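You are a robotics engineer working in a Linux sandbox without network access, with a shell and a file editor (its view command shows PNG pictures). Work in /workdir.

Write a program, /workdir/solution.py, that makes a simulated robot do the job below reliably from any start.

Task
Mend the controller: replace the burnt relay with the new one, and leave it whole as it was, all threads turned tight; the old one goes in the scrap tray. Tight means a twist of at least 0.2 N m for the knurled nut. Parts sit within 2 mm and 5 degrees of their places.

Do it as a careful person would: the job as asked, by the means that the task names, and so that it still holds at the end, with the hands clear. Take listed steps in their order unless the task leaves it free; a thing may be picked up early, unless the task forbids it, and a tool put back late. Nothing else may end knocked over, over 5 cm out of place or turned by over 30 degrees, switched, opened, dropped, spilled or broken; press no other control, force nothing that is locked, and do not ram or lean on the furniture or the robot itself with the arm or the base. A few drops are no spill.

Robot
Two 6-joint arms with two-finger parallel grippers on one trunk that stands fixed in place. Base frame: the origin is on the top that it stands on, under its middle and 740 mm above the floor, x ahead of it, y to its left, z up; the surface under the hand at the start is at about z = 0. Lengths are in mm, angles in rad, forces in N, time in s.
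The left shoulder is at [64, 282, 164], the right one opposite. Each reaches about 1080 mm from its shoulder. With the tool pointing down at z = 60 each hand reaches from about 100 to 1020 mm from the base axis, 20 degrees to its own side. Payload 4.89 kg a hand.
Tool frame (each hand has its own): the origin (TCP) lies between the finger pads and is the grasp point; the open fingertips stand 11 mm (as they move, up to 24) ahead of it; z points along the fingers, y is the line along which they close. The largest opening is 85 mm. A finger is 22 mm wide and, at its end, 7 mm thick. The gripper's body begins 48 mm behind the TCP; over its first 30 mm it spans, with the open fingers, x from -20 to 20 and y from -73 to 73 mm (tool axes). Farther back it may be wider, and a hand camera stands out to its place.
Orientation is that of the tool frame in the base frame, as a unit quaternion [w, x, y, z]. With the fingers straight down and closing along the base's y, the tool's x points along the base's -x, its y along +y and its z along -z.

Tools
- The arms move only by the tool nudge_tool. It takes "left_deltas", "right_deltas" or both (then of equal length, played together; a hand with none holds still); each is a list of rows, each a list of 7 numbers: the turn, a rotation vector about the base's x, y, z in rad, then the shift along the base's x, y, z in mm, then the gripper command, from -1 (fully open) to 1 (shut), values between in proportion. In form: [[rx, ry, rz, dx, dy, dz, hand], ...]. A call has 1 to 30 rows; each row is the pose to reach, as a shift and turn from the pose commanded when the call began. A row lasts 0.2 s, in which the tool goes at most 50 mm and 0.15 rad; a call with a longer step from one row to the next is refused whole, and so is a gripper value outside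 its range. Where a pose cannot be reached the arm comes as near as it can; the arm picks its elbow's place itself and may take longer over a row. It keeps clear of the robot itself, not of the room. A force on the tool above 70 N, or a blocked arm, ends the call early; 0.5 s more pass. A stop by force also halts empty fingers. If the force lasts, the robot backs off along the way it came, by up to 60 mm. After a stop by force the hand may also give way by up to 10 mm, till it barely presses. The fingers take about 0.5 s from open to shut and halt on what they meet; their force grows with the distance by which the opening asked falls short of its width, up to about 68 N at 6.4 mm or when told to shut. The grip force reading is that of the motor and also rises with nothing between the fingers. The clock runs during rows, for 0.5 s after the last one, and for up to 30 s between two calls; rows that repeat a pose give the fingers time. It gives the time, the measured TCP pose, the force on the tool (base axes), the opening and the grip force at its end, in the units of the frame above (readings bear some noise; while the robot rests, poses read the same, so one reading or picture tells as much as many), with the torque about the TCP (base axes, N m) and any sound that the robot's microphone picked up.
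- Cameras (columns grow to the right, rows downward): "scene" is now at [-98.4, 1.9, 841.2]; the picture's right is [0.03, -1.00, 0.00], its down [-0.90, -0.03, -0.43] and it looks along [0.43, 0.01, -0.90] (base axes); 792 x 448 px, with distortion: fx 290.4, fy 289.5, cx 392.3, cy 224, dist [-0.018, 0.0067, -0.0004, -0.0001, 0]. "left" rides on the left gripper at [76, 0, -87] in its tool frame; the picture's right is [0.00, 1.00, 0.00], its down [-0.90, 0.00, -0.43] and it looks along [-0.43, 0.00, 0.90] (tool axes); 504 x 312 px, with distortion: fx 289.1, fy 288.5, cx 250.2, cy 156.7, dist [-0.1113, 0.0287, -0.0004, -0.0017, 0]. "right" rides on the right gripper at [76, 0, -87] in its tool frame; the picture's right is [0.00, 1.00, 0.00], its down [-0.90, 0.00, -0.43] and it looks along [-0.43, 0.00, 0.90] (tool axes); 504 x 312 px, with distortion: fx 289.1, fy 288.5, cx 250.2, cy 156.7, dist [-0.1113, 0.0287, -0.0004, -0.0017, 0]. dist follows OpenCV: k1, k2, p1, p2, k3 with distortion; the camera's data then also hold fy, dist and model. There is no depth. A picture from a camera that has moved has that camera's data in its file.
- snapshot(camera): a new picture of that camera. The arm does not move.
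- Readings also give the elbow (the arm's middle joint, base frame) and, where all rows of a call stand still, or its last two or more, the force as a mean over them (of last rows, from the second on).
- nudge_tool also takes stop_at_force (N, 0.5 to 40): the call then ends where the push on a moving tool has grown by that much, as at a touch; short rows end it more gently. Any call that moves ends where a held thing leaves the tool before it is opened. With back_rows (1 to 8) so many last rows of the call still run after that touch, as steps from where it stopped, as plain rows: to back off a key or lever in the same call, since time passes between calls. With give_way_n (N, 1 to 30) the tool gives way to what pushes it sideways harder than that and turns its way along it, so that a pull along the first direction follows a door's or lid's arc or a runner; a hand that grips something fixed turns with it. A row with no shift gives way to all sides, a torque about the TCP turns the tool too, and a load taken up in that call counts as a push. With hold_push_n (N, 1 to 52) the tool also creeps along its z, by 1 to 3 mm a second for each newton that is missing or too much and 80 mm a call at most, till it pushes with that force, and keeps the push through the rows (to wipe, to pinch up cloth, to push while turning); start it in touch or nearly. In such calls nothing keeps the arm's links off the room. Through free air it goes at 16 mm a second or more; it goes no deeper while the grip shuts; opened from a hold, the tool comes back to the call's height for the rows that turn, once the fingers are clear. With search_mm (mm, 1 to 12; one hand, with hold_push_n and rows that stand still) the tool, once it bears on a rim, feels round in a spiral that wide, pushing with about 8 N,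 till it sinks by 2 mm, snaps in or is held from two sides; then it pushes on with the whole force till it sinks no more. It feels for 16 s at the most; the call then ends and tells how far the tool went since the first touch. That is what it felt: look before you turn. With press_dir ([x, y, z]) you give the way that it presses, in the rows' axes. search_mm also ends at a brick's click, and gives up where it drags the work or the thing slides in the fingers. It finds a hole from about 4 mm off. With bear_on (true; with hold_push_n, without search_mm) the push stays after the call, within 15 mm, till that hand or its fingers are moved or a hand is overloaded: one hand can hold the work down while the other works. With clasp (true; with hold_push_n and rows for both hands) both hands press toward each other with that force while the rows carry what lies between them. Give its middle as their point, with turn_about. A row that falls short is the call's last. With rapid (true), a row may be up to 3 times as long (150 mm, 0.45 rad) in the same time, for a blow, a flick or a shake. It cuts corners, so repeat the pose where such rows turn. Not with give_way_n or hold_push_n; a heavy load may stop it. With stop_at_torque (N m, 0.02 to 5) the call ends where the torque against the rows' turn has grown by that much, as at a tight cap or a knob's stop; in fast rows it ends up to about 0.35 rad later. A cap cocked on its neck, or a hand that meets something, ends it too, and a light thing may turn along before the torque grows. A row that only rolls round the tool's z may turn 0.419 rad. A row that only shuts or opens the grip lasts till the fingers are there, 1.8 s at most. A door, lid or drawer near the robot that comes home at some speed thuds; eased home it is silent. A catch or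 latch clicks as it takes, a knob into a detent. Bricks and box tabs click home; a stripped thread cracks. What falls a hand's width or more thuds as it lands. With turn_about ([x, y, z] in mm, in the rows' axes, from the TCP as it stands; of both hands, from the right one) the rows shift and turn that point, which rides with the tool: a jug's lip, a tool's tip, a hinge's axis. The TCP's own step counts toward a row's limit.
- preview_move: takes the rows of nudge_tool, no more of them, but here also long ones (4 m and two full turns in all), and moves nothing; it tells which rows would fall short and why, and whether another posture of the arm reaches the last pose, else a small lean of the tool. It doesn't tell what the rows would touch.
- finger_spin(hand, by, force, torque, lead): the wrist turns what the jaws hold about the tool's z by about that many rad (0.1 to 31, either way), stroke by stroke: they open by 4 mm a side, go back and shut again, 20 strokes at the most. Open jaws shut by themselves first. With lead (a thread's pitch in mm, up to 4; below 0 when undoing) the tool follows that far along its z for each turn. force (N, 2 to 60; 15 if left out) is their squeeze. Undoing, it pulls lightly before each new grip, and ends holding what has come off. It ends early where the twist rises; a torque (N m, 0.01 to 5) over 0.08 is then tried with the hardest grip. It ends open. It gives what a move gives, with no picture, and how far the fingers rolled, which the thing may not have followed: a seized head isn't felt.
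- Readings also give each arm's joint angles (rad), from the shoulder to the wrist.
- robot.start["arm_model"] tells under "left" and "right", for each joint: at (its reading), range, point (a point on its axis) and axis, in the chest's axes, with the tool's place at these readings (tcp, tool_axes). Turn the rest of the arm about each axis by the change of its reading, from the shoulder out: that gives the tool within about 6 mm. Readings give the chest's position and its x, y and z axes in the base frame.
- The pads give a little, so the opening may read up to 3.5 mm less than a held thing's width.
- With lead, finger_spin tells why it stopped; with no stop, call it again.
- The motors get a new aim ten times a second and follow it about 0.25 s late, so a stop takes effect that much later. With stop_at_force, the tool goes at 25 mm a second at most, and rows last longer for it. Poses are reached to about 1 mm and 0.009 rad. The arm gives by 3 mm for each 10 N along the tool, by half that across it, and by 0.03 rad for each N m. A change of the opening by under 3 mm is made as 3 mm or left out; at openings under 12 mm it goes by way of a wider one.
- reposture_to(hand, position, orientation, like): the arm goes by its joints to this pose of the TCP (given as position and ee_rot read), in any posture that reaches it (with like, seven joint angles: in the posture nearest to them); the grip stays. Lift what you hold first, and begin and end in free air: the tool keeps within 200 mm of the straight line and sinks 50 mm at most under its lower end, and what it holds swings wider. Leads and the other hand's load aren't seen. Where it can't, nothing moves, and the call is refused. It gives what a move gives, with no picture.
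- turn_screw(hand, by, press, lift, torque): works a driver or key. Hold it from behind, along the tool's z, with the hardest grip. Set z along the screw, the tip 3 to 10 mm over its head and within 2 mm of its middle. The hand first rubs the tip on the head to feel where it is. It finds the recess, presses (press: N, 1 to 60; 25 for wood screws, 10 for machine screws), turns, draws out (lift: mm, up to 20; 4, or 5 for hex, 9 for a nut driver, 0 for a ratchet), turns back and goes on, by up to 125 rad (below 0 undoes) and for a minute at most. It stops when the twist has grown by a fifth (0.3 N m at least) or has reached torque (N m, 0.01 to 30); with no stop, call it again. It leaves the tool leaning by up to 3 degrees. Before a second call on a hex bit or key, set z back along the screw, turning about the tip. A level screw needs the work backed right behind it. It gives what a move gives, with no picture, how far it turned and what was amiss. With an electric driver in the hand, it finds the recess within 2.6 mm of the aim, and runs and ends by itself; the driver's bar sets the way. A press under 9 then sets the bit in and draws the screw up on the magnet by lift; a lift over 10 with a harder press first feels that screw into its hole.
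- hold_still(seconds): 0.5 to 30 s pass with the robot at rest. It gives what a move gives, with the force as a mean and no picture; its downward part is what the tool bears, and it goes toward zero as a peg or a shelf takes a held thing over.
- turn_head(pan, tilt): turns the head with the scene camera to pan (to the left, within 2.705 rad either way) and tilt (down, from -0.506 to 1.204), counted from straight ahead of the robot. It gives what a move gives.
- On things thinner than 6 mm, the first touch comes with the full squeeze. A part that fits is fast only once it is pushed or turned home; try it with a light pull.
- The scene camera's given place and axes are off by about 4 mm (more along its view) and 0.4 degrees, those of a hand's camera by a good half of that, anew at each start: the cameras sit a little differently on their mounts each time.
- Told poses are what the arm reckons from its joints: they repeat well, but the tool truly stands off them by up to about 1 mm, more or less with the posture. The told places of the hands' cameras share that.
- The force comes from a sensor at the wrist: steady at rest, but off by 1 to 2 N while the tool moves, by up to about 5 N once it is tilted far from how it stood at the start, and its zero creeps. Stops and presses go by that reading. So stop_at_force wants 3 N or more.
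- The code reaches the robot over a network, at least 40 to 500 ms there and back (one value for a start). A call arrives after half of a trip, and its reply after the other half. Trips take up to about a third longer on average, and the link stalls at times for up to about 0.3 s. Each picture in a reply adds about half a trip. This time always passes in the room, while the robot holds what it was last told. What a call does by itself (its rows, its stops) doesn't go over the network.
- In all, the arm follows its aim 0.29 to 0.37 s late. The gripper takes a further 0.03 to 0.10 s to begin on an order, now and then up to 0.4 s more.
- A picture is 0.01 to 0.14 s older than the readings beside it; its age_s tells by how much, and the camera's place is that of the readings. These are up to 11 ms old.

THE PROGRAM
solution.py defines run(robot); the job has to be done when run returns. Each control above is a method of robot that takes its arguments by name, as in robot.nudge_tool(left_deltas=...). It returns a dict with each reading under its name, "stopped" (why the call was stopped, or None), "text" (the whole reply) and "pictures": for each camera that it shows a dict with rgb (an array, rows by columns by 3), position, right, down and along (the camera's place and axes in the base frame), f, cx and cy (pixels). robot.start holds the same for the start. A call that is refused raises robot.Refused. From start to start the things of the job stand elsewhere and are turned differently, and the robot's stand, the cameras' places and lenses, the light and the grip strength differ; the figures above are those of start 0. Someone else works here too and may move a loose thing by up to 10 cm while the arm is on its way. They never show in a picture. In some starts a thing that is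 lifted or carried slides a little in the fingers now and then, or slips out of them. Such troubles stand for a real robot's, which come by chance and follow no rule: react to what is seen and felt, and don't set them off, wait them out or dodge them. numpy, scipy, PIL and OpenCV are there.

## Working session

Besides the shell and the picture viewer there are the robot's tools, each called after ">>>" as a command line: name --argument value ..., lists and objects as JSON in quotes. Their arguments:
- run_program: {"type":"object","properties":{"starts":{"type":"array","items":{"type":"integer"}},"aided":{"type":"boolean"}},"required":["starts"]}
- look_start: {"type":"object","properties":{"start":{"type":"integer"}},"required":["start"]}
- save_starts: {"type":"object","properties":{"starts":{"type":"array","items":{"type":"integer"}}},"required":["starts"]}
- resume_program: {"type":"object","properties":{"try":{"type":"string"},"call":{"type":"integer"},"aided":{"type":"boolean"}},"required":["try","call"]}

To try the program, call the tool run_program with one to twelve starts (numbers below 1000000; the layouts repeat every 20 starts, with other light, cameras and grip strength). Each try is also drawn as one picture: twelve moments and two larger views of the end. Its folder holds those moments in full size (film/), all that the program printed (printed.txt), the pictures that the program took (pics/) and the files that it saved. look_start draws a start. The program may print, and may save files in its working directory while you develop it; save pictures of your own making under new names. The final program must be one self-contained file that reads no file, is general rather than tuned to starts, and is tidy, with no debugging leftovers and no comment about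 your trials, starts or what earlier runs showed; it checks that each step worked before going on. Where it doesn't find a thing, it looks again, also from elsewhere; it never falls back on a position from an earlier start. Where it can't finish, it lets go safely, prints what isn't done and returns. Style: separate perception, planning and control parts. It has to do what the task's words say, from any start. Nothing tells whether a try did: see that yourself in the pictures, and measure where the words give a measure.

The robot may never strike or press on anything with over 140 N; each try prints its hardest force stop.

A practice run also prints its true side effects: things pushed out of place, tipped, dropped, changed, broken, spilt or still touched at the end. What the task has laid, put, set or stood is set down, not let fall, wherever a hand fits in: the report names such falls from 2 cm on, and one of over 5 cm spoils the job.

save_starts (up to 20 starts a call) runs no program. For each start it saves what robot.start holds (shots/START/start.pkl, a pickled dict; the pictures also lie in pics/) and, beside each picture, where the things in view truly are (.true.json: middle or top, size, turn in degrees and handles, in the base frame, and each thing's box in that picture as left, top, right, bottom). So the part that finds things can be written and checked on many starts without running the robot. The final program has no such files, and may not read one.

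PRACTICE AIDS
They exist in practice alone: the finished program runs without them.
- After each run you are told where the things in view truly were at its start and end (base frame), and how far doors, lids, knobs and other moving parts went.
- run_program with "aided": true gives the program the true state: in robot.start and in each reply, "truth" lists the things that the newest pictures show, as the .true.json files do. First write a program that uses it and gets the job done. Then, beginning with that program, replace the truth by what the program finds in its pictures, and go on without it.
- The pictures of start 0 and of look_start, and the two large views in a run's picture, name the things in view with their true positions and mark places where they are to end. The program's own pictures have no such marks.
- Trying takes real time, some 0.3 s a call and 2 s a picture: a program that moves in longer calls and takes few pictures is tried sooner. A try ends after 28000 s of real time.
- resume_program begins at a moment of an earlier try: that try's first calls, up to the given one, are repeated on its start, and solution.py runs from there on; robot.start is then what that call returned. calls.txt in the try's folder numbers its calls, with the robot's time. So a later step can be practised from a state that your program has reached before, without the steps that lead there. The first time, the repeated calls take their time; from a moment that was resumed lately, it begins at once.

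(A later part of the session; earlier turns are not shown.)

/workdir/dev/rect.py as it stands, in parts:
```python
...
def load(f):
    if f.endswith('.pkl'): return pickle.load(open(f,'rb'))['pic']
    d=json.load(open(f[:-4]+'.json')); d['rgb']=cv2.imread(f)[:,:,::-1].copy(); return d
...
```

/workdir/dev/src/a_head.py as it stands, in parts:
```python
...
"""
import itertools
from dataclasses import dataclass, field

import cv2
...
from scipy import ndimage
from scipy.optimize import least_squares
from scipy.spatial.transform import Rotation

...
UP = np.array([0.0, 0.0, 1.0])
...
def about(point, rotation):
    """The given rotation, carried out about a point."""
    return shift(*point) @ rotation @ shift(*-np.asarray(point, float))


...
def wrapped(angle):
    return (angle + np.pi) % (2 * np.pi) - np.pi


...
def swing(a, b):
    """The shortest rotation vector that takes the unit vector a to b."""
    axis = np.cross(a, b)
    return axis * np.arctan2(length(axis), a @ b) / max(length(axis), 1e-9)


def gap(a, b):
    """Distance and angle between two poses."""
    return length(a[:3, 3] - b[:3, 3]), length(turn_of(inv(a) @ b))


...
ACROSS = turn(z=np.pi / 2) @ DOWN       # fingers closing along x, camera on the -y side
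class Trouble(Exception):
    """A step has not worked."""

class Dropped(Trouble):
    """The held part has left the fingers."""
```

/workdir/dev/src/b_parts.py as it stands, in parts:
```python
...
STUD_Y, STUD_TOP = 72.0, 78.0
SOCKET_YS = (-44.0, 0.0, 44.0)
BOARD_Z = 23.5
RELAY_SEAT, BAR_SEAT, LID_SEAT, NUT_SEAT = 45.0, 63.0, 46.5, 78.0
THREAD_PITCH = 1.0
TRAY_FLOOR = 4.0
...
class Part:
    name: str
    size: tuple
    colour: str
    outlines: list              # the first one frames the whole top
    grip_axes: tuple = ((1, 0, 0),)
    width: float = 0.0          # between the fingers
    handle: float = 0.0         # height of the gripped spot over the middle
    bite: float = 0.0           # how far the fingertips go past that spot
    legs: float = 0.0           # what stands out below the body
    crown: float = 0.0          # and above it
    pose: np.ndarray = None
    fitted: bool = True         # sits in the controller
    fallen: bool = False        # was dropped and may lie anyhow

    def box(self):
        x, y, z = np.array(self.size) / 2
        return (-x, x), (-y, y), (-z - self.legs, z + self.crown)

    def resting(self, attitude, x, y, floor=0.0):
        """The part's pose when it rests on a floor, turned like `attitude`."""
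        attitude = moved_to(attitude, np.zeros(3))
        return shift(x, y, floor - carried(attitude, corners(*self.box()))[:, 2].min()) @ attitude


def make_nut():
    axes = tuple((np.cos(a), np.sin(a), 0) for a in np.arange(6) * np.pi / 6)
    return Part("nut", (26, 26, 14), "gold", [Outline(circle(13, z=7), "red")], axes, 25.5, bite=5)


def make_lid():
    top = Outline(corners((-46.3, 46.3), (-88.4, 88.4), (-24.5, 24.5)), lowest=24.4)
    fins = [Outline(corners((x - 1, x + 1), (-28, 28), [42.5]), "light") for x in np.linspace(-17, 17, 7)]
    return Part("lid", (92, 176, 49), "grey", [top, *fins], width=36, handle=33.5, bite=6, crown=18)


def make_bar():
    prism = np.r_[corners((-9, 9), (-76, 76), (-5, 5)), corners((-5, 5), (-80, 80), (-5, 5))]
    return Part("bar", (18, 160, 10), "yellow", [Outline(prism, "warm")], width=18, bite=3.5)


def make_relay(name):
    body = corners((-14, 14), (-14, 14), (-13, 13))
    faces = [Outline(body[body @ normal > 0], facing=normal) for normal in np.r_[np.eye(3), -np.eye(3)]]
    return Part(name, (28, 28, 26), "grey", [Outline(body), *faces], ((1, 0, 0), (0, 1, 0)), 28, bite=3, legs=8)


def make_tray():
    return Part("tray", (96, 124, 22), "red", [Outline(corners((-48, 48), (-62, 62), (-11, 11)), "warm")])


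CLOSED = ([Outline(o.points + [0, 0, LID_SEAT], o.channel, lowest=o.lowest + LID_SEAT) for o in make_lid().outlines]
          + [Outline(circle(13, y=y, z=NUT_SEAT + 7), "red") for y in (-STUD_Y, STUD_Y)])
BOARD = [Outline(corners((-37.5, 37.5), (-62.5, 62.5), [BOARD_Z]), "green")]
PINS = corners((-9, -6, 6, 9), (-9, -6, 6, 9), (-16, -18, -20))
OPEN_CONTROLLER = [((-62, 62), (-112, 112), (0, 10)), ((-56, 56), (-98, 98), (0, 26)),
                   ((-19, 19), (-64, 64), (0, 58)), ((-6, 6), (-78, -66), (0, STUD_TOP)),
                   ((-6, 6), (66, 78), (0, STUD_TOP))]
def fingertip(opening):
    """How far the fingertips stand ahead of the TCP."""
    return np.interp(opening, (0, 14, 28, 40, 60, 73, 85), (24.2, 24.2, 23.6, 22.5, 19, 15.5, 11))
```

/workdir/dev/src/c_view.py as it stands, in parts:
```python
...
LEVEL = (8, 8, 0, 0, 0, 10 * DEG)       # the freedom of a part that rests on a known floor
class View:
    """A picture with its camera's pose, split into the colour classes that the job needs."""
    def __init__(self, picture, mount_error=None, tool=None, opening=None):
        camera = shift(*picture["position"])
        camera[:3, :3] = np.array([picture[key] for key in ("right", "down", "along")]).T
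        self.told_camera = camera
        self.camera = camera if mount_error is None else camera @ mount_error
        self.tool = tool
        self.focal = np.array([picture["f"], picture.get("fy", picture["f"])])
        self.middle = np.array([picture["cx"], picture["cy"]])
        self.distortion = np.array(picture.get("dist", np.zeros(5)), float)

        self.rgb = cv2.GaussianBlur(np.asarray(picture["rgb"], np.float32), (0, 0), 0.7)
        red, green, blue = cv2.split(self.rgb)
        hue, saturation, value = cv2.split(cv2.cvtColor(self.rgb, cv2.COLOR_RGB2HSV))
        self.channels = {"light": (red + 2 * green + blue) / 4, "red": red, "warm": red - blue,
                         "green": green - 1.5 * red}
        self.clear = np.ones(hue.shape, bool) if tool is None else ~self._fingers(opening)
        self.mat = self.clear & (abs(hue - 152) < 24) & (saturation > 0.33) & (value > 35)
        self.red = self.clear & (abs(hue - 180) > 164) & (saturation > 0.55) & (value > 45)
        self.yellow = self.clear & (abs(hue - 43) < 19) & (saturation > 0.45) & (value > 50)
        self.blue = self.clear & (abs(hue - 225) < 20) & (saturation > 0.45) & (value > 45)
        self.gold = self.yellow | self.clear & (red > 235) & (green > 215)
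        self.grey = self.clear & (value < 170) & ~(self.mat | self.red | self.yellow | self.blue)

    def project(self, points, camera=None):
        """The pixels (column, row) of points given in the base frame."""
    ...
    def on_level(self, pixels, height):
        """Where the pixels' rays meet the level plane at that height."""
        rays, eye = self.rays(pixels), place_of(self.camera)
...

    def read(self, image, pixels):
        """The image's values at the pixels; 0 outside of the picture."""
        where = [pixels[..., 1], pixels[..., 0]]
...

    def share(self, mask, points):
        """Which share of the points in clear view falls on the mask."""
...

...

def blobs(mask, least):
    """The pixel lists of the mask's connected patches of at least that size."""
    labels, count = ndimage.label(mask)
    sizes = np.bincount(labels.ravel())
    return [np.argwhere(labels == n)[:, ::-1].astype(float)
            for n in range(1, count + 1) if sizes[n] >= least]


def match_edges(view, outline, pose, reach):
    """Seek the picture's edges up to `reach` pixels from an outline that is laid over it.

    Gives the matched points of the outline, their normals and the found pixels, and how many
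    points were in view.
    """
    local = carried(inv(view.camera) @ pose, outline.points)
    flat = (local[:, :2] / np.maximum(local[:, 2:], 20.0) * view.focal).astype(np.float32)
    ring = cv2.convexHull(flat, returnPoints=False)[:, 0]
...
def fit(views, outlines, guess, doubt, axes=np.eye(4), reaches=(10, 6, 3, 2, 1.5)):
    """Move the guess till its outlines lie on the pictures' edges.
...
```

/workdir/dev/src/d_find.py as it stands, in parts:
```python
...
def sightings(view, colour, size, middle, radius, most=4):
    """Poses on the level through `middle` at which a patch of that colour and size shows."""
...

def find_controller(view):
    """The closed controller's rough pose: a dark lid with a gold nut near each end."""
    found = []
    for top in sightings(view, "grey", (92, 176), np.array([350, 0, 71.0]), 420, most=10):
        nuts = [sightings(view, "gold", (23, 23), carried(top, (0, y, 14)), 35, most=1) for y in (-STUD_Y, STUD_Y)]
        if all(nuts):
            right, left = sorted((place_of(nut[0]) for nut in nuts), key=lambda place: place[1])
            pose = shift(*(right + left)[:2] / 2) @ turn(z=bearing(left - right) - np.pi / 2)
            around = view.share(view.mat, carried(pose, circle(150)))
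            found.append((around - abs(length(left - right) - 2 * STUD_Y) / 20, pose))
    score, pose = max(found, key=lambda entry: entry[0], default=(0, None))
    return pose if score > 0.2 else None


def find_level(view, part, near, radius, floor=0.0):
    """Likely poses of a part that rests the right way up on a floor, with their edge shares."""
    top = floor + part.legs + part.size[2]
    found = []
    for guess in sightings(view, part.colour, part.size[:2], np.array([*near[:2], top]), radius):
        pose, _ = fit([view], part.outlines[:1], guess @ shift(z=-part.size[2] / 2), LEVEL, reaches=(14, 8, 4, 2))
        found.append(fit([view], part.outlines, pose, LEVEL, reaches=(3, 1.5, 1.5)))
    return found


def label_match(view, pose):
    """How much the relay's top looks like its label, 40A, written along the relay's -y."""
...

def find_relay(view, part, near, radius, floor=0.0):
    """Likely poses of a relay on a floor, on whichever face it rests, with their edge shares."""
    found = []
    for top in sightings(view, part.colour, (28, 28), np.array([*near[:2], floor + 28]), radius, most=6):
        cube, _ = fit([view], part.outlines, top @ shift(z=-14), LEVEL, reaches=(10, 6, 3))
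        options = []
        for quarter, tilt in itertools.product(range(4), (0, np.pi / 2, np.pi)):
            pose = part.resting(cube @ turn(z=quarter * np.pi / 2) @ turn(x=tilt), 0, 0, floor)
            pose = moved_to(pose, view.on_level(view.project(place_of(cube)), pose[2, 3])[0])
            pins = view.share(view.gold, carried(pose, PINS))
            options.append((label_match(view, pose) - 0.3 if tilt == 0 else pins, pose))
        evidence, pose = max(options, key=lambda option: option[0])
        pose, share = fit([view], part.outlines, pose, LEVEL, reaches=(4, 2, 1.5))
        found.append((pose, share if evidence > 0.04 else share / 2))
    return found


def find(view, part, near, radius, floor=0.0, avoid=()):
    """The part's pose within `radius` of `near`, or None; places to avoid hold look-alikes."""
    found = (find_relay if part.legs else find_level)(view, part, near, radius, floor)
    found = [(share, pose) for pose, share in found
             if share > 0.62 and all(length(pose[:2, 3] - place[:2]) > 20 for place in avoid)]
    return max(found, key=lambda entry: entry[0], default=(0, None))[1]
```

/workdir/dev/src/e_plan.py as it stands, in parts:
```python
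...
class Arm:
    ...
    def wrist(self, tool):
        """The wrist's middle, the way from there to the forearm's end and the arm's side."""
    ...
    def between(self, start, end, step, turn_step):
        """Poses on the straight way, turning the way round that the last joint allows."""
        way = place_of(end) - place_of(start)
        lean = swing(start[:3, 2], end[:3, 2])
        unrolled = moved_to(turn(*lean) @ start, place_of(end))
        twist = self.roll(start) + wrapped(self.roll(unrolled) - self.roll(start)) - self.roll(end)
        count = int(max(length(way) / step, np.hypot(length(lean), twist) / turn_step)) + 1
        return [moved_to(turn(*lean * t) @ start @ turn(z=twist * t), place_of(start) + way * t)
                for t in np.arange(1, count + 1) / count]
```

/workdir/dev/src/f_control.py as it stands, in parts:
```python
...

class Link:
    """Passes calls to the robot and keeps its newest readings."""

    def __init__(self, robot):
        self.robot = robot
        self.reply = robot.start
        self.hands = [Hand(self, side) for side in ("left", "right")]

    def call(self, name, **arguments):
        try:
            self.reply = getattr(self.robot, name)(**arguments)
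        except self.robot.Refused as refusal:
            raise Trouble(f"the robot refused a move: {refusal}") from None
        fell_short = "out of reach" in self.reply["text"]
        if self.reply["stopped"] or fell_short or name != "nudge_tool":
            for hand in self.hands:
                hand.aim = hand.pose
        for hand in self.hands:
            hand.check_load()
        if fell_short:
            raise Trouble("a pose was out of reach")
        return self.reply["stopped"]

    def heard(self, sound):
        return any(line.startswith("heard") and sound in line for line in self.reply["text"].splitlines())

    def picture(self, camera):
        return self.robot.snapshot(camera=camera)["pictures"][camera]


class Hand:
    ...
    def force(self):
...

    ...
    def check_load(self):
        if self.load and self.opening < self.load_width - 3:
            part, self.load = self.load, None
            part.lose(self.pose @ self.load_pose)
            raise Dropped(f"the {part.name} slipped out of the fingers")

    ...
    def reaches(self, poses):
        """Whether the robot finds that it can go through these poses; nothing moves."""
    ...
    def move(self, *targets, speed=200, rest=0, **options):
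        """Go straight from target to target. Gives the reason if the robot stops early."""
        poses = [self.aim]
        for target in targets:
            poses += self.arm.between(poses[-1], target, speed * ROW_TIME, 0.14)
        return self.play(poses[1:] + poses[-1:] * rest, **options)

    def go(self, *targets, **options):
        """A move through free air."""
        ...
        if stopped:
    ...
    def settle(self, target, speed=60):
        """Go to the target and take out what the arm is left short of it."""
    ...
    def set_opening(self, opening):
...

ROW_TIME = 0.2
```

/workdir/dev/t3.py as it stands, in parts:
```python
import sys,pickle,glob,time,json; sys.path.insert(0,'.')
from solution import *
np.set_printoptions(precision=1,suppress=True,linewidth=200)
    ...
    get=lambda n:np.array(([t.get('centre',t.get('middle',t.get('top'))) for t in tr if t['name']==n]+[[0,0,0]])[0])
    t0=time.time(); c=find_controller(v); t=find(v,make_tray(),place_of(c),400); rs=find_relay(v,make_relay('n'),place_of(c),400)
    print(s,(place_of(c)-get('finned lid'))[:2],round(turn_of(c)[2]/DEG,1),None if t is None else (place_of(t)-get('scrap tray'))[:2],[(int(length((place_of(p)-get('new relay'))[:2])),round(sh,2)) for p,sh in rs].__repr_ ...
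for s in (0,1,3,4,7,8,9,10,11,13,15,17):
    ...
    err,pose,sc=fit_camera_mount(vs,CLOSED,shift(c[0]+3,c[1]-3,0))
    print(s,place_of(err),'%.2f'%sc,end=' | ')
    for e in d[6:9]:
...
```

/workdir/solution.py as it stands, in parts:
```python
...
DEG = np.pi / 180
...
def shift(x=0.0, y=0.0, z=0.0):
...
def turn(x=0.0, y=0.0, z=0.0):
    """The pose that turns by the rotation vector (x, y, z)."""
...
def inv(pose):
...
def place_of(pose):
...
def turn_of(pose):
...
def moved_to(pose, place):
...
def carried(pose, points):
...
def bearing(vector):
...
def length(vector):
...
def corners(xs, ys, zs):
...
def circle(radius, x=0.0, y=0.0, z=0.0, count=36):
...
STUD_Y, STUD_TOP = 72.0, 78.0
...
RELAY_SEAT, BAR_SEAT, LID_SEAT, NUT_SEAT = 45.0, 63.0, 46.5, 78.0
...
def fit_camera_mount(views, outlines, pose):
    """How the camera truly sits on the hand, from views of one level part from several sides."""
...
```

View /workdir/tmp/m.png

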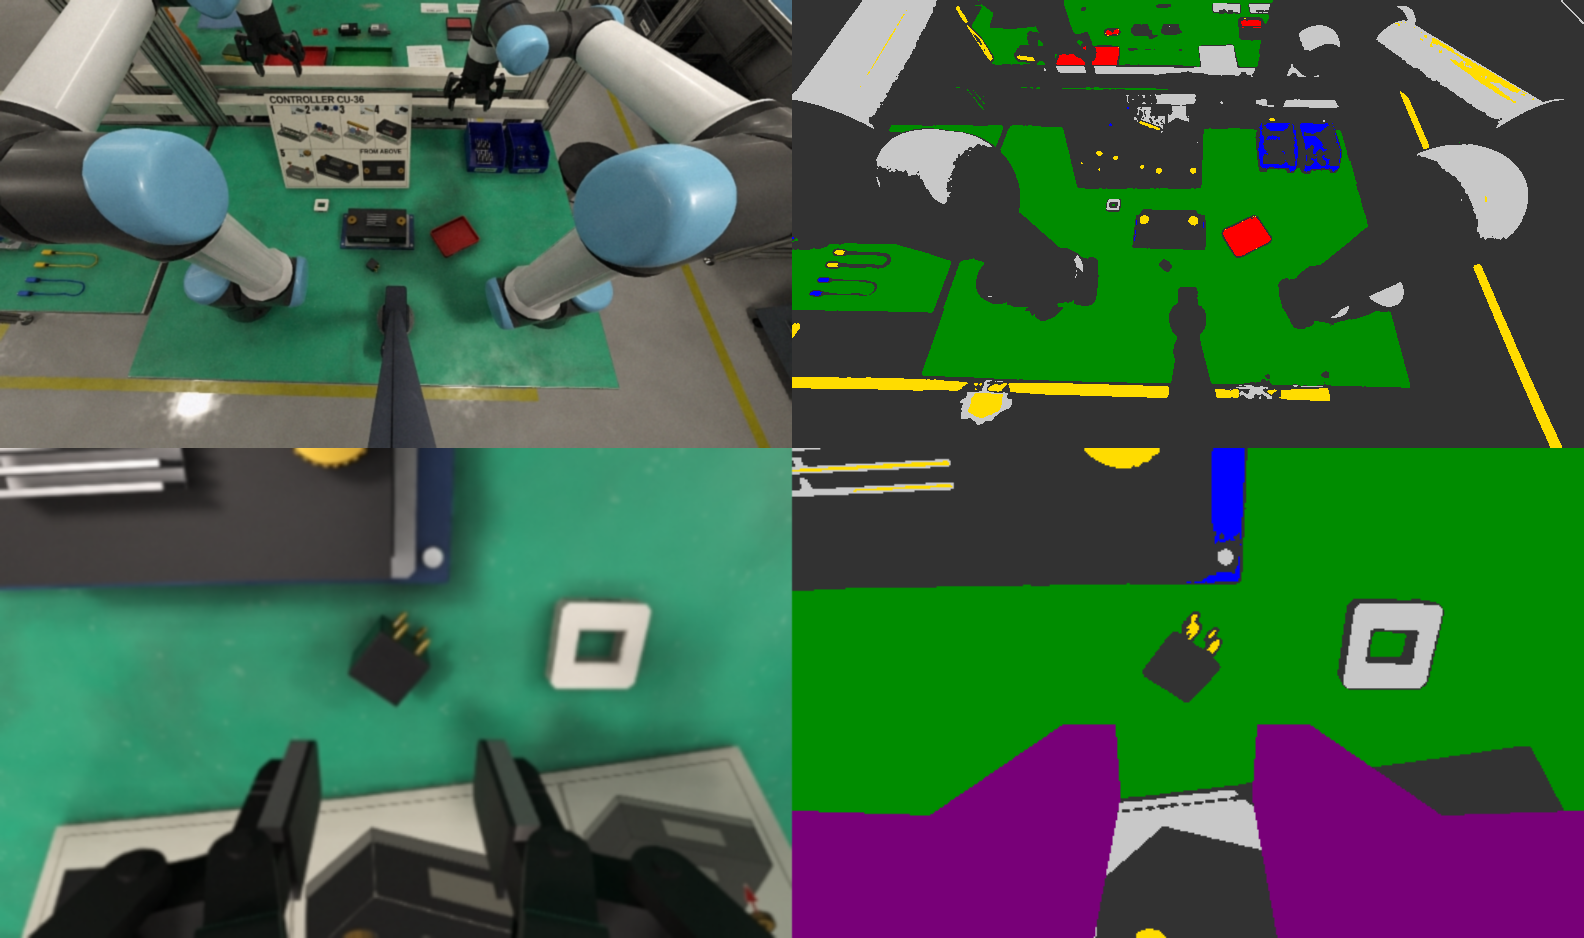

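```bash
cd /workdir; python3 - <<'EOF'
p='dev/src/d_find.py'; s=open(p).read()
a=s.index("def find_controller"); b=s.index("def find_level")
s=s[:a]+'''def find_controller(view):
    """The closed controller's rough pose: two gold nuts on a dark lid, with the mat around it."""
    labels, count = ndimage.label(view.gold)
    middles = ndimage.center_of_mass(view.gold, labels, range(1, count + 1))
    spots = [view.on_level(middle[::-1], NUT_SEAT + 7)[0]
             for middle, area in zip(middles, np.bincount(labels.ravel())[1:]) if area > 15]
    best, best_score = None, 1.2
    for right, left in itertools.combinations(sorted(spots, key=lambda spot: spot[1]), 2):
        misfit = abs(length(left - right) - 2 * STUD_Y)
        if misfit < 10:
            pose = shift(*(right + left)[:2] / 2) @ turn(z=bearing(left - right) - np.pi / 2)
            lid = view.share(view.grey, carried(pose, corners((-32, 32), range(-75, 76, 15), [71])))
            score = lid + view.share(view.mat, carried(pose, circle(150))) - misfit / 40
            if score > best_score:
                best, best_score = pose, score
    return best


'''+s[b:]
open(p,'w').write(s)
p='dev/src/c_view.py'; s=open(p).read()
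a=s.index("def blobs"); b=s.index("def match_edges")
open(p,'w').write(s[:a]+s[b:])
EOF
cat dev/src/*.py > solution.py; python3 dev/t3.py
```

```text
0 [ 1.8 -0.1] 0.4 [7.5 0.1] [(4, (0.47)), (113, (0.25)), (91, (0.21)), (115, (0.27)), (130, (0.38)), (188, (0.65))] 0.3
1 [-7.1 -1.1] 0.3 [-1.6  1.7] [(10, (0.46)), (128, (0.6)), (410, (0.3)), (78, (0.6)), (240, (0.27)), (321, (0.21))] 0.3
2 [-0.9 -2.8] 0.1 [ 0.5 -2.1] [(4, (0.4)), (265, (0.21)), (293, (0.25)), (125, (0.27)), (278, (0.4)), (174, (0.75))] 0.4
3 [4.5 5.8] -0.1 [5.2 7.9] [(11, (0.5)), (312, (0.23)), (349, (0.21)), (356, (0.21)), (132, (0.25)), (93, (0.47))] 0.3
4 [ 0.6 -2. ] -0.5 [4.8 1.4] [(244, (0.28)), (319, (0.33)), (479, (0.21)), (376, (0.27)), (246, (0.28)), (141, (0.22))] 0.3
5 [5.1 0.3] 0.3 [10.9 -0.5] [(306, (0.61)), (419, (0.6)), (90, (0.38)), (342, (0.6)), (312, (0.71)), (8, (0.96))] 0.3
6 [ 3.6 -1. ] -0.3 [11.1  1.6] [(308, (0.67)), (83, (0.25)), (83, (0.22)), (491, (0.33)), (213, (0.3)), (536, (0.4))] 0.3
7 [-7.8 -3.2] -0.2 [-0.3 -4.3] [(8, (0.46)), (309, (0.3)), (405, (0.21)), (390, (0.21)), (185, (0.67)), (232, (0.33))] 0.3
8 [-0.6  5.3] 0.3 [6.1 7.6] [(7, (0.46)), (374, (0.58)), (396, (0.38)), (452, (0.21)), (427, (0.21)), (576, (0.2))] 0.3
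9 [-1.7  3. ] 0.3 [6.7 3.9] [(6, (0.44)), (353, (0.54)), (674, (0.35)), (388, (0.21)), (414, (0.21)), (638, (0.21))] 0.3
10 [0.  3.2] -0.2 [8.  1.7] [(5, (0.48)), (373, (0.31)), (217, (0.35)), (208, (0.25)), (215, (0.25)), (208, (0.4))] 0.3
11 [-0.8  1.9] -0.1 [0.7 2.2] [(327, (0.33)), (374, (0.6)), (327, (0.33)), (349, (0.32)), (483, (0.23)), (507, (0.23))] 0.3
12 [5.  2.4] -0.2 [4.8 0.8] [(10, (0.43)), (404, (0.3)), (424, (0.21)), (451, (0.21)), (501, (0.38)), (290, (0.23))] 0.3
13 [-3.5 -6.7] -0.5 [ 1.5 -3.7] [(10, (0.39)), (421, (0.33)), (401, (0.27)), (153, (0.67)), (383, (0.21)), (233, (0.36))] 0.3
14 [0.4 0.4] 0.3 [1.2 2.3] [(3, (0.44)), (448, (0.33)), (444, (0.29)), (440, (0.3)), (437, (0.25)), (188, (0.28))] 0.3
15 [-9.6  6.8] 0.2 [-9.7  6.9] [(15, (0.43)), (442, (0.32)), (371, (0.6)), (143, (0.83)), (322, (0.55)), (374, (0.55))] 0.3
16 [-0.2  5.9] -0.5 [0.8 4.3] [(10, (0.46)), (365, (0.5)), (411, (0.6)), (419, (0.6)), (456, (0.7)), (209, (0.21))] 0.3
17 [3.5 3.9] -0.1 [7.1 3.2] [(6, (0.5)), (215, (0.4)), (416, (0.25)), (262, (0.38)), (398, (0.23)), (379, (0.25))] 0.3
18 [-0.  -0.3] -0.6 [ 1.5 -4.2] [(4, (0.33)), (156, (0.38)), (244, (0.4)), (324, (0.21)), (314, (0.21)), (67, (0.18))] 0.3
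19 [4.9 8.2] 0.0 [13.5 10.2] [(7, (0.5)), (313, (0.3)), (367, (0.29)), (173, (0.38)), (359, (0.21)), (206, (0.25))] 0.3
0 [-0.4 -0.2  1.7] 0.96 | [ 0.6 -1.1  0. ] 1 [0.95, 0.25] [ 0.5 -0.8  0. ] 0 [0.94, 0.24] [ 0.1 -1.4  0. ] 0 [0.92, 0.24] 
1 [ 0.7 -0.5  1.2] 0.97 | [ 0.9 -0.6  0. ] 0 [0.98, 0.25] [ 1.1 -0.7  0. ] -1 [1.0, 0.37] [ 1.1 -0.9  0. ] 0 [1.0, 0.42] 
3 [ 1.7 -0.9  0.7] 0.97 | [-0.2  0.7  0. ] 0 [1.0, 0.2] [-0.1  0.4 -0. ] 0 [0.98, 0.18] [-0.1  0.4  0. ] -1 [0.96, 0.34] 
4 [ 0.5 -0.8  4.5] 0.97 | [-0.3 -0.7  0. ] -1 [0.88, 0.2] [ 0.1 -0.1  0. ] -1 [0.86, 0.17] [ 0.2 -0.4  0. ] 0 [0.88, 0.49] 
7 [ 0.8 -0.8  4.6] 0.97 | [-0.2 -0.   0. ] 0 [0.98, 0.23] [-0.1 -0.3  0. ] 0 [0.92, 0.23] [-0.2 -0.3  0. ] 0 [0.96, 0.22] 
8 [-0.7 -2.5  1.4] 0.97 | [-0.5 -0.7  0. ] 0 [0.9] [-0.7 -0.5  0. ] -1 [0.9] [0.  4.7 0. ] -88 [0.25] 
9 [-0.1  0.5  2.3] 0.96 | [-0.1 -0.3  0. ] 1 [0.85] [-0.7 -0.5  0. ] 1 [0.85] [-1.4  4.1  0. ] -88 [0.3] 
10 [1.3 1.2 5.5] 0.97 | [-0.8 -0.3  0. ] 0 [0.94, 0.38] [-0.9  0.1  0. ] 0 [0.86, 0.38] [-0.5  0.1  0. ] 0 [0.92, 0.32] 
11 [ 0.7 -2.2  2.7] 0.97 | [ 0.2 -0.7  0. ] 1 [0.88, 0.19] [-0.2 -0.3  0. ] -1 [0.93, 0.23] [ 0.4 -0.4  0. ] 0 [0.38, 0.23] 
13 [-1.5 -0.4  3.9] 0.96 | [ 0.8 -0.3  0. ] 1 [0.91, 0.31] [-0.5 -0.5  0. ] 1 [0.91, 0.34] [-0.2 -0.7  0. ] 1 [0.86, 0.22] 
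15 [ 0.7 -2.5  3.2] 0.96 | [0.9 0.1 0. ] 0 [0.93, 0.17] [0.8 0.1 0. ] 0 [0.41, 0.23] [0.3 0.1 0. ] 0 [0.91, 0.25] 
17 [-0.7 -0.3 -4.2] 0.95 | [0.8 0.5 0. ] 1 [0.93, 0.39] [0.4 0.5 0. ] 1 [0.92, 0.46] [0.6 0.1 0. ] 1 [0.86, 0.31] 
```

```bash
cd /workdir; python3 - <<'EOF'
p='dev/src/d_find.py'; s=open(p).read()
a=s.index("def find_relay"); b=s.index("def find(")
s=s[:a]+'''def pin_match(view, pose):
    """How plainly gold pins show where this pose has them; two of the four may be hidden."""
    gold = view.channels["gold"]
    pins = view.read(gold, view.project(carried(pose, PINS))).reshape(4, -1).mean(axis=1)
    around = view.read(gold, view.project(place_of(pose) + circle(26)))
    return (np.sort(pins)[-2] + pins.mean() - 2 * np.median(around)) / 80


def find_relay(view, part, near, radius, floor=0.0):
    """Likely poses of a relay on a floor, on whichever face it rests, with their edge shares."""
    found = []
    for top in sightings(view, part.colour, (28, 28), np.array([*near[:2], floor + 28]), radius):
        cube, share = fit([view], part.outlines, top @ shift(z=-14), LEVEL, reaches=(10, 6, 3))
        if share < 0.4:
            continue
        options = []
        for quarter, (tilt, roll) in itertools.product(range(4), ((0, 0), (1, 0), (1, 1), (2, 0))):
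            attitude = cube @ turn(z=quarter * np.pi / 2) @ turn(x=tilt * np.pi / 2) @ turn(z=roll * np.pi / 2)
            height = part.resting(attitude, 0, 0, floor)[2, 3]
            pose = moved_to(attitude, view.on_level(view.project(place_of(cube)), height)[0])
            pose, _ = fit([view], part.outlines[:1], pose, LEVEL, reaches=(3,))
            options.append((pin_match(view, pose) if tilt else 3 * (label_match(view, pose) - 0.3), pose))
        evidence, pose = max(options, key=lambda option: option[0])
        pose, share = fit([view], part.outlines, pose, LEVEL, reaches=(3, 2, 1.5))
        found.append((pose, share if evidence > 0.25 else share / 2))
        if DEBUG: print(np.round([o[0] for o in options],2))
    return found


def hints(view, part, near, radius):
    """Places on the mat where a far view shows something of the part's colour and size."""
    tops = sightings(view, part.colour, part.size[:2], np.array([*near[:2], part.size[2]]), radius, most=60)
    around = [view.share(view.mat, carried(top, circle(max(part.size) / 2 + 22))) for top in tops]
    return [place_of(tops[n]) for n in np.argsort(around)[::-1] if around[n] > 0.45]


'''+s[b:]
open(p,'w').write(s)
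p='dev/src/c_view.py'; s=open(p).read()
s=s.replace('"green": green - 1.5 * red}','"green": green - 1.5 * red, "gold": (red + green) / 2 - blue}')
s=s.replace('''self.grey = self.clear & (value < 170) &''','''dim = value < (1.05 * np.median(value[self.mat]) if self.mat.any() else 150)
        self.grey = self.clear & dim &''')
open(p,'w').write(s)
p='dev/src/b_parts.py'; s=open(p).read()
s=s.replace("PINS = corners((-9, -6, 6, 9), (-9, -6, 6, 9), (-16, -18, -20))","PINS = corners((-6, 6), (-9, 9), (-17, -18.5, -20))")
open(p,'w').write(s)
s=open('dev/t3.py').read()
s=s.replace("from solution import *","import solution; solution.DEBUG=0\nfrom solution import *")
s=s.replace("rs=find_relay(v,make_relay('n'),place_of(c),400)","rs=hints(v,make_relay('n'),place_of(c),420)")
s=s.replace("""print(s,(place_of(c)-get('finned lid'))[:2],round(turn_of(c)[2]/DEG,1),None if t is None else (place_of(t)-get('scrap tray'))[:2],[(int(length((place_of(p)-get('new relay'))[:2])),round(sh,2)) for p,sh in rs].__repr__().replace('np.float64',''),'%.1f'%(time.time()-t0))""","""print(s,[int(length((p-get('new relay'))[:2])) for p in rs],end='; ')""")
s=s.replace("    print(s,place_of(err),'%.2f'%sc,end=' | ')","    solution.DEBUG=s==8")
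open('dev/t3.py','w').write(s)
EOF
cat dev/src/*.py > solution.py; python3 dev/t3.py; python3 - <<'EOF'
import sys,pickle; sys.path[:0]=['.','dev']
import solution; solution.DEBUG=1
from solution import *
np.set_printoptions(precision=2,suppress=True,linewidth=200)
CAM=np.eye(4); CAM[:3,:3]=np.array([[0,1,0],[-.902,0,-.431],[-.431,0,.902]]).T; CAM[:3,3]=76,0,-87
for f in ('r6','r1','r2'):
    d=pickle.load(open(f'runs/013_start0/{f}.pkl','rb')); v=View(d['pic']); v=View(d['pic'],shift(-.4,-.2,1.7),v.camera@inv(CAM),44)
    for p,s in find_relay(v,make_relay('n'),np.array([160,-70]),100): print(f,place_of(p),p[:3,2],-p[:3,1],s)
EOF
```

```text
0 [3, 111, 123, 96, 109, 186, 187, 340, 154, 326, 189, 169, 138]; 1 [16, 239, 182, 323, 322, 497, 161, 102, 387, 404, 434, 381, 505]; 2 [3, 273, 291, 268, 496, 519, 302, 293, 256, 345, 289]; 3 [8, 300, 353, 358, 204, 169, 522, 465, 124, 483, 507, 432, 90, 425, 447, 409]; 4 [11, 478, 212, 323, 467, 116, 474, 310, 553, 457, 521, 240, 502]; 5 [2, 204, 124, 309, 288, 326, 166, 295, 308]; 6 [536, 79, 219, 80, 380, 493, 397, 38, 357, 331, 36, 364, 291, 370]; 7 [16, 391, 236, 405, 396, 406, 477, 171, 182, 483, 454, 467, 59]; 8 [10, 397, 433, 232, 451, 525, 373, 195, 246, 372, 472, 341, 506, 361, 461, 527]; 9 [7, 582, 367, 413, 392, 307, 651, 201, 326, 176, 507, 477, 430, 419, 323]; 10 [3, 177, 303, 197, 306, 443, 113, 465, 368, 118, 397, 458, 73]; 11 [8, 379, 216, 506, 488, 171, 411, 363, 526, 514, 187, 582, 322]; 12 [2, 449, 501, 429, 388, 209, 212, 513, 455, 468, 665, 522, 362]; 13 [13, 424, 386, 400, 149, 447, 444, 481, 164, 424, 36, 429]; 14 [2, 197, 228, 82, 181, 156, 438, 334, 163, 226, 180, 227, 153]; 15 [14, 328, 150, 66, 344, 124, 112, 364, 200, 376, 142, 275, 202, 177]; 16 [8, 206, 83, 155, 188, 184, 301, 210, 74, 234, 211, 277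, 221]; 17 [5, 404, 416, 149, 263, 227, 434, 493, 457, 443, 409, 50, 505]; 18 [6, 502, 245, 161, 318, 325, 435, 199, 516, 383, 403, 166, 418, 386]; 19 [8, 303, 368, 205, 363, 178, 233, 121, 192, 435, 216, 440, 511, 69, 455, 162, 417]; [ 0.6 -1.1  0. ] 1 [0.92] [ 0.5 -0.8  0. ] 0 [0.97, 0.26] [ 0.1 -1.4  0. ] 0 [0.9, 0.26] 
[ 0.9 -0.6  0. ] 0 [0.98, 0.42] [ 1.1 -0.7  0. ] -1 [1.0] [ 1.1 -0.9  0. ] 0 [1.0] 
[-0.2  0.7  0. ] 0 [1.0] [-0.1  0.4 -0. ] 0 [0.98] [-0.1  0.4  0. ] -1 [0.96] 
[-0.3 -0.7  0. ] -1 [0.9] [ 0.1 -0.1  0. ] -1 [0.85] [ 0.2 -0.4  0. ] 0 [0.89] 
[-0.2 -0.   0. ] 0 [0.98] [-0.1 -0.3  0. ] 0 [0.92, 0.36] [-0.2 -0.3  0. ] 0 [0.96, 0.25] 
[-1.1  0.2  0.1  0.3 -1.3  1.6  0.7  0.3 -0.9  0.1  0.1  0.3 -1.   0.2  0.1  0.3]
[-0.5 -0.7  0. ] 0 [0.9] [-1.3  0.1  0.1  0.3 -1.2  1.8  0.9  0.3 -1.3  0.2  0.1  0.3 -1.3  0.2  0.2  0.3]
[-0.7 -0.5  0. ] 0 [0.92] [-0.8  0.1  0.1  0.3 -0.8  1.1  0.4  0.3 -1.   0.2  0.2  0.3 -0.9  0.   0.   0.3]
[-0.1 -0.9  0. ] 0 [0.83] 
[-0.1 -0.3  0. ] 1 [0.87] [-0.7 -0.5  0. ] 0 [0.88] [-0.4 -0.4  0. ] 2 [0.74] 
[-0.8 -0.2  0. ] 0 [0.94] [-0.9  0.1  0. ] 0 [0.86, 0.44] [-0.5  0.1  0. ] 0 [0.92] 
[ 0.2 -0.7  0. ] 1 [0.86] [-0.2 -0.3  0. ] -1 [0.95] [ 0.4 -0.4  0. ] 0 [0.75, 0.25] 
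[ 0.8 -0.3  0. ] 1 [0.91, 0.18] [-0.5 -0.5  0. ] 1 [0.97, 0.22] [-0.3 -0.7  0. ] 2 [0.88] 
[0.9 0.1 0. ] 0 [0.93] [0.8 0.1 0. ] 0 [0.82] [0.3 0.1 0. ] 0 [0.92, 0.25] 
[0.8 0.5 0. ] 1 [0.93, 0.45] [0.4 0.5 0. ] 1 [0.93, 0.25] [0.6 0.1 0. ] 1 [0.86, 0.29] 
[ 1.09  0.17  0.18  0.17 -0.5  -0.03 -0.03  0.16  1.62  0.07  0.06  0.17 -0.46  0.08  0.08  0.16]
r6 [160.11 -71.96  21.  ] [0. 0. 1.] [-0.01  1.   -0.  ] 0.8873239436619719
[-1.43  0.13  0.13  0.15 -1.54  0.01  0.03  0.16 -1.25  2.49  0.11  0.15 -1.5   0.05  0.05  0.16]
r1 [160.15 -66.63  14.  ] [0. 1. 0.] [ 0.  0. -1.] 1.0
[-0.97 -0.01  0.    0.26 -0.77  0.06  0.06  0.2  -1.23  1.15  0.16  0.26 -0.86 -0.02 -0.01  0.2 ]
r2 [159.96 -66.99  14.  ] [-0.  1.  0.] [-0.  0. -1.] 0.9393939393939394
```

```bash
cd /workdir/dev/src && python3 - <<'EOF'
p='d_find.py'; s=open(p).read()
s=s.replace("        if DEBUG: print(np.round([o[0] for o in options],2))\n","")
s=s.replace("if around[n] > 0.45]","[:3] if around[n] > 0.6]").replace("[::-1] [:3]","[::-1][:3]")
a=s.index("def find(")
s=s[:a]+'''def find(view, part, near, radius, floor=0.0, possible=lambda pose: True):
    """The part's pose within `radius` of `near`, or None."""
    found = (find_relay if part.legs else find_level)(view, part, near, radius, floor)
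    found = [(share, pose) for pose, share in found if share > 0.62 and possible(pose)]
    if not found:
        return None
    pose = max(found, key=lambda entry: entry[0])[1]
    if part.legs or part.pose is None:
        return pose
    return min((pose, pose @ turn(z=np.pi)), key=lambda twin: gap(twin, part.pose)[1])


def find_in_hand(view, part, expected):
    """The held part's pose in the tool frame, or None. It may have slid from where expected."""
    guess = view.tool @ expected
    firm, firm_share = fit([view], part.outlines, guess, (3, 0, 0, 0, 0, 0), view.tool, (6, 3, 1.5))
    slid, slid_share = firm, 0.0
    for step in corners((0, -5, 5), (0, 5), (0, -10 * DEG, 10 * DEG)):
        pose = view.tool @ shift(step[0], 0, step[1]) @ about((0, 0, 18), turn(y=step[2])) @ expected
        pose, share = fit([view], part.outlines, pose, (5, 0, 5, 0, 8 * DEG, 0), view.tool, (8, 5, 3, 2, 1.5))
        if share > slid_share:
            slid, slid_share = pose, share
        if slid_share > 0.85:
            break
    distance, angle = gap(firm, slid)
    if firm_share > slid_share - 0.05 or (distance < 1.5 and angle < 1.5 * DEG):
        slid = firm
    return inv(view.tool) @ slid if max(firm_share, slid_share) > 0.55 else None


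def relay_tops(view, controller):
    """The colour (red less blue) of the relays' tops: their warmest patch and their mean."""
    face = corners(range(-10, 11), range(-10, 11), [RELAY_SEAT + 13])
    warmth = [view.read(view.channels["warm"], view.project(carried(controller, face + [0, y, 0])))
              for y in SOCKET_YS]
    return np.percentile(warmth, 90, axis=1), np.mean(warmth, axis=1)


'''
open(p,'w').write(s)
p='b_parts.py'; s=open(p).read()
s=s.replace("    crown: float = 0.0          # and above it\n","    crown: tuple = None         # the box that stands out above it\n")
s=s.replace("(-z - self.legs, z + self.crown)\n","(-z - self.legs, z)\n\n    def boxes(self):\n        return [self.box(), self.crown] if self.crown else [self.box()]\n")
s=s.replace("width=36, handle=33.5, bite=6, crown=18)","width=36, handle=33.5, bite=6,\n                crown=((-18, 18), (-28, 28), (24.5, 42.5)))")
open(p,'w').write(s)
p='f_control.py'; s=open(p).read()
s=s.replace("\n\nROW_TIME = 0.2\n","\n\n").replace("class Link:","ROW_TIME = 0.2\n\n\nclass Link:")
open(p,'w').write(s)
EOF
cat >> e_plan.py <<'EOF'
    def suits(self, tool):
        """Whether the pose is well within reach and keeps the wrist off the robot's mast."""
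        middle = self.wrist(tool)[0][:2]
        return (275 < length(middle - self.foot) < 790 and length(middle) > 165
                and abs(self.roll(tool)) <= self.roll_limit + 0.02)

    def bulk(self, tool, opening):
        """Points that fill the hand and the wrist."""
        half, tip = opening / 2, fingertip(opening)
        jaw = filled([((-11, 11), (half, half + 11), (tip - 38, tip)),
                      ((-14, 14), (half, half + 30), (tip - 70, tip - 44))])
        middle, back, side = self.wrist(tool)
        joints = [JOINT + middle + 100 * back + aside * side for aside in (0, 127)]
        return np.concatenate([carried(tool, np.r_[jaw, jaw * [1, -1, 1], HAND_BODY]), *joints])


def filled(boxes, spacing=18):
    return np.concatenate([corners(*(np.linspace(a, b, int((b - a) / spacing) + 2) for a, b in box))
                           for box in boxes])


HAND_BODY = filled([((-20, 20), (-73, 73), (-78, -48)), ((-36, 36), (-36, 36), (-290, -95)),
                    ((-57, -32), (-18, 18), (-120, -81)), ((32, 96), (-21, 21), (-113, -81))])
JOINT = filled([((-50, 50), (-50, 50), (-50, 50))], 40)
TALLEST = 280.0


class Bench:
    """A height map of the bench: what pictures have not shown to be bare mat counts as occupied."""

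    CELL = 5.0
    CORNER = np.array([-150.0, -700.0])

    def __init__(self, parts):
        self.cells = self.CORNER + self.CELL * np.moveaxis(np.mgrid[:200, :300], 0, -1)
        self.unknown = np.full(self.cells.shape[:2], TALLEST)
        self.parts = parts
        self.controller = None

    def carve(self, view):
        """Nothing stands where the mat shows through."""
        mat = view.mat.astype(np.float32)
        for level in np.r_[0:100:8, 100:TALLEST:20]:
            higher = self.unknown > level
            points = np.c_[self.cells[higher], np.full(higher.sum(), level)]
            self.unknown[higher] = np.where(view.read(mat, view.project(points)) > 0.5, level, self.unknown[higher])

    def explain(self, pose, box, margin):
        """Forget the unknown bulk around something that is now known."""
        (x0, x1), (y0, y1), (z0, z1) = box
        wider = (x0 - margin, x1 + margin), (y0 - margin, y1 + margin), (z0 - margin, z1 + margin)
        self.unknown[self._footprint(pose, wider)] = 0

    def _index(self, points):
        index = np.round((np.asarray(points)[..., :2] - self.CORNER) / self.CELL).astype(int)
        return tuple(np.moveaxis(np.clip(index, 0, np.array(self.unknown.shape) - 1), -1, 0))

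    def _footprint(self, pose, box):
        rows, columns = self._index(carried(pose, corners(*box)))
        mask = np.zeros(self.unknown.shape, np.uint8)
        return cv2.fillConvexPoly(mask, cv2.convexHull(np.c_[columns, rows].astype(np.int32)), 1) > 0

    def heights(self, without=None):
        heights = ndimage.median_filter(self.unknown, 3)
        solids = [(part.pose, box) for part in self.parts if part is not without and part.pose is not None
                  for box in part.boxes()]
        if self.controller is not None:
            solids += [(self.controller, box) for box in OPEN_CONTROLLER]
        for pose, box in solids:
            heights = np.maximum(heights, self._footprint(pose, box) * carried(pose, corners(*box))[:, 2].max())
        return ndimage.maximum_filter(heights, 3)

    def intrusion(self, heights, points, margin):
        """How deep the points reach into what stands on the bench, or nearer to it than the margin."""
        below = heights[self._index(points)]
        return max(0.0, (below + np.where(below > 0, margin, 0) - points[:, 2]).max())

    def open_at(self, pose):
        """Whether a part could lie here, rather than be printed on something that stands here."""
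        return np.median(self.unknown[self._index(place_of(pose) + circle(45))]) < 20

    def free_places(self, part, attitudes, near):
        """Poses in which the part can be set on the bare mat, the handiest first."""
        taken = (self.heights(part) > 0) | self._footprint(self.controller, HELPER_ROOM)
        room = ndimage.distance_transform_edt(~taken) * self.CELL
        spots = self.cells[::4, ::4][room[::4, ::4] > 25]
        places = []
        for cost, attitude in attitudes:
            origin = part.resting(attitude, 0, 0)
            outline = carried(origin, filled([part.box()], 30))[:, :2]
            clearance = room[self._index(spots[:, None] + outline)].min(axis=1)
            costs = cost + length(spots - near[:2]) + 8 * np.maximum(40 - clearance, 0)
            places += [(c, shift(*spot) @ origin) for c, spot in zip(costs[clearance > 12], spots[clearance > 12])]
        return cheapest_first(places)

    def route(self, arm, start, goal, opening, load=None, load_pose=None):
        """Way points that lead up, across and down, as low as is safe."""
        heights = ndimage.maximum_filter(self.heights(load), 5)
        across = [kept_off_the_robot(arm, pose) for pose in arm.between(start, goal, 40, 0.28)[:-1]]
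        best = None
        for level in np.arange(max(start[2, 3], goal[2, 3]), 400, 15):
            way = [shift(z=level - pose[2, 3]) @ pose for pose in (start, *across, goal)]
            points = [arm.bulk(pose, opening) for pose in way]
            if load:
                points += [carried(pose @ load_pose, filled([load.box()])) for pose in way]
            cost = 20 * self.intrusion(heights, np.concatenate(points), 12) + level
            if best is None or cost < best[0]:
                best = cost, way
            if cost == level:
                break
        return (best[1] if best else across) + [goal]


HELPER_ROOM = (-75, 75), (-200, 0), (0, 1)      # beside the controller, kept free for the second hand


def cheapest_first(options):
    return [option for _, option in sorted(options, key=lambda entry: entry[0])]


def kept_off_the_robot(arm, tool):
    for middle, radius in ((np.zeros(2), 175), (arm.foot, 285)):
        out = arm.wrist(tool)[0][:2] - middle
        tool = shift(*out * max(radius / length(out) - 1, 0)) @ tool
    return tool


def grasp_pose(part, closing, approach):
    tool = np.eye(4)
    tool[:3, :3] = np.c_[np.cross(closing, approach), closing, approach]
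    tool[:3, 3] = carried(part.pose, (0, 0, part.handle)) + approach * (part.bite - fingertip(part.width))
    return tool


def grasps_from_above(part, axes=None, leans=(0,)):
    """Grasps with their costs, closing along those of the part's axes that lie about level."""
    grasps = []
    for axis, sign, lean in itertools.product(part.grip_axes if axes is None else axes, (1, -1), leans):
        closing = sign * part.pose[:3, :3] @ axis
        if abs(closing[2]) < 0.6:
            down = closing * closing[2] - UP
            approach = turn(*closing * lean)[:3, :3] @ down / length(down)
            grasps.append((200 * np.arccos(-approach[2].clip(-1, 1)), grasp_pose(part, closing, approach)))
    return grasps


def any_grasps(part):
    return grasps_from_above(part, leans=np.array([0, 20, -20, 35, -35]) * DEG)


def plugging_grasps(relay):
    """Grasps of a standing relay that keep the fingers out of the gaps to its neighbours."""
    return grasps_from_above(relay, axes=[(1, 0, 0)])


def tipping_grasps(relay):
    """Grasps half way between the relay's top and the face that is to come up next."""
    faces = [relay.pose[:3, 2]] if relay.pose[2, 2] > -0.7 else [*relay.pose[:3, :2].T, *-relay.pose[:3, :2].T]
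    return [(0, shift(z=2) @ grasp_pose(relay, np.cross(UP, face), -(UP + face) / np.sqrt(2)) @ shift(z=1.5))
            for face in faces]


def yawed(attitude, count=12, cost=40):
    """The attitude turned about the upright in even steps, with costs for turning."""
    return [(cost * abs(wrapped(yaw)), turn(z=yaw) @ attitude) for yaw in np.arange(count) * 2 * np.pi / count]


def levelled(attitude):
    """The nearest attitude in which a face of the part is level."""
    axes = np.r_[attitude[:3, :3].T, -attitude[:3, :3].T]
    return turn(*swing(axes[axes[:, 2].argmax()], UP)) @ attitude


def lookouts(place, height=170):
    """Tool poses, with costs, from which the hand's camera has a clear view of the place."""
    return [(2 * abs(x) + abs(y), shift(place[0], place[1], height) @ attitude @ shift(x, y))
            for _, attitude in yawed(DOWN) for x, y, _ in corners((0, -60, 60), (0, -70, 70, -140, 140), [0])]


EOF
python3 - <<'EOF'
s=open('e_plan.py').read()
s=s.replace("/ count]\n\n\n    def suits","/ count]\n\n    def suits"); open('e_plan.py','w').write(s)
EOF
cat > g_job.py <<'EOF'
class Worker:
    """Finds, takes, carries and sets down parts."""

    def __init__(self, robot, parts):
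        self.link = Link(robot)
        self.left, self.right = self.link.hands
        self.bench = Bench(parts)
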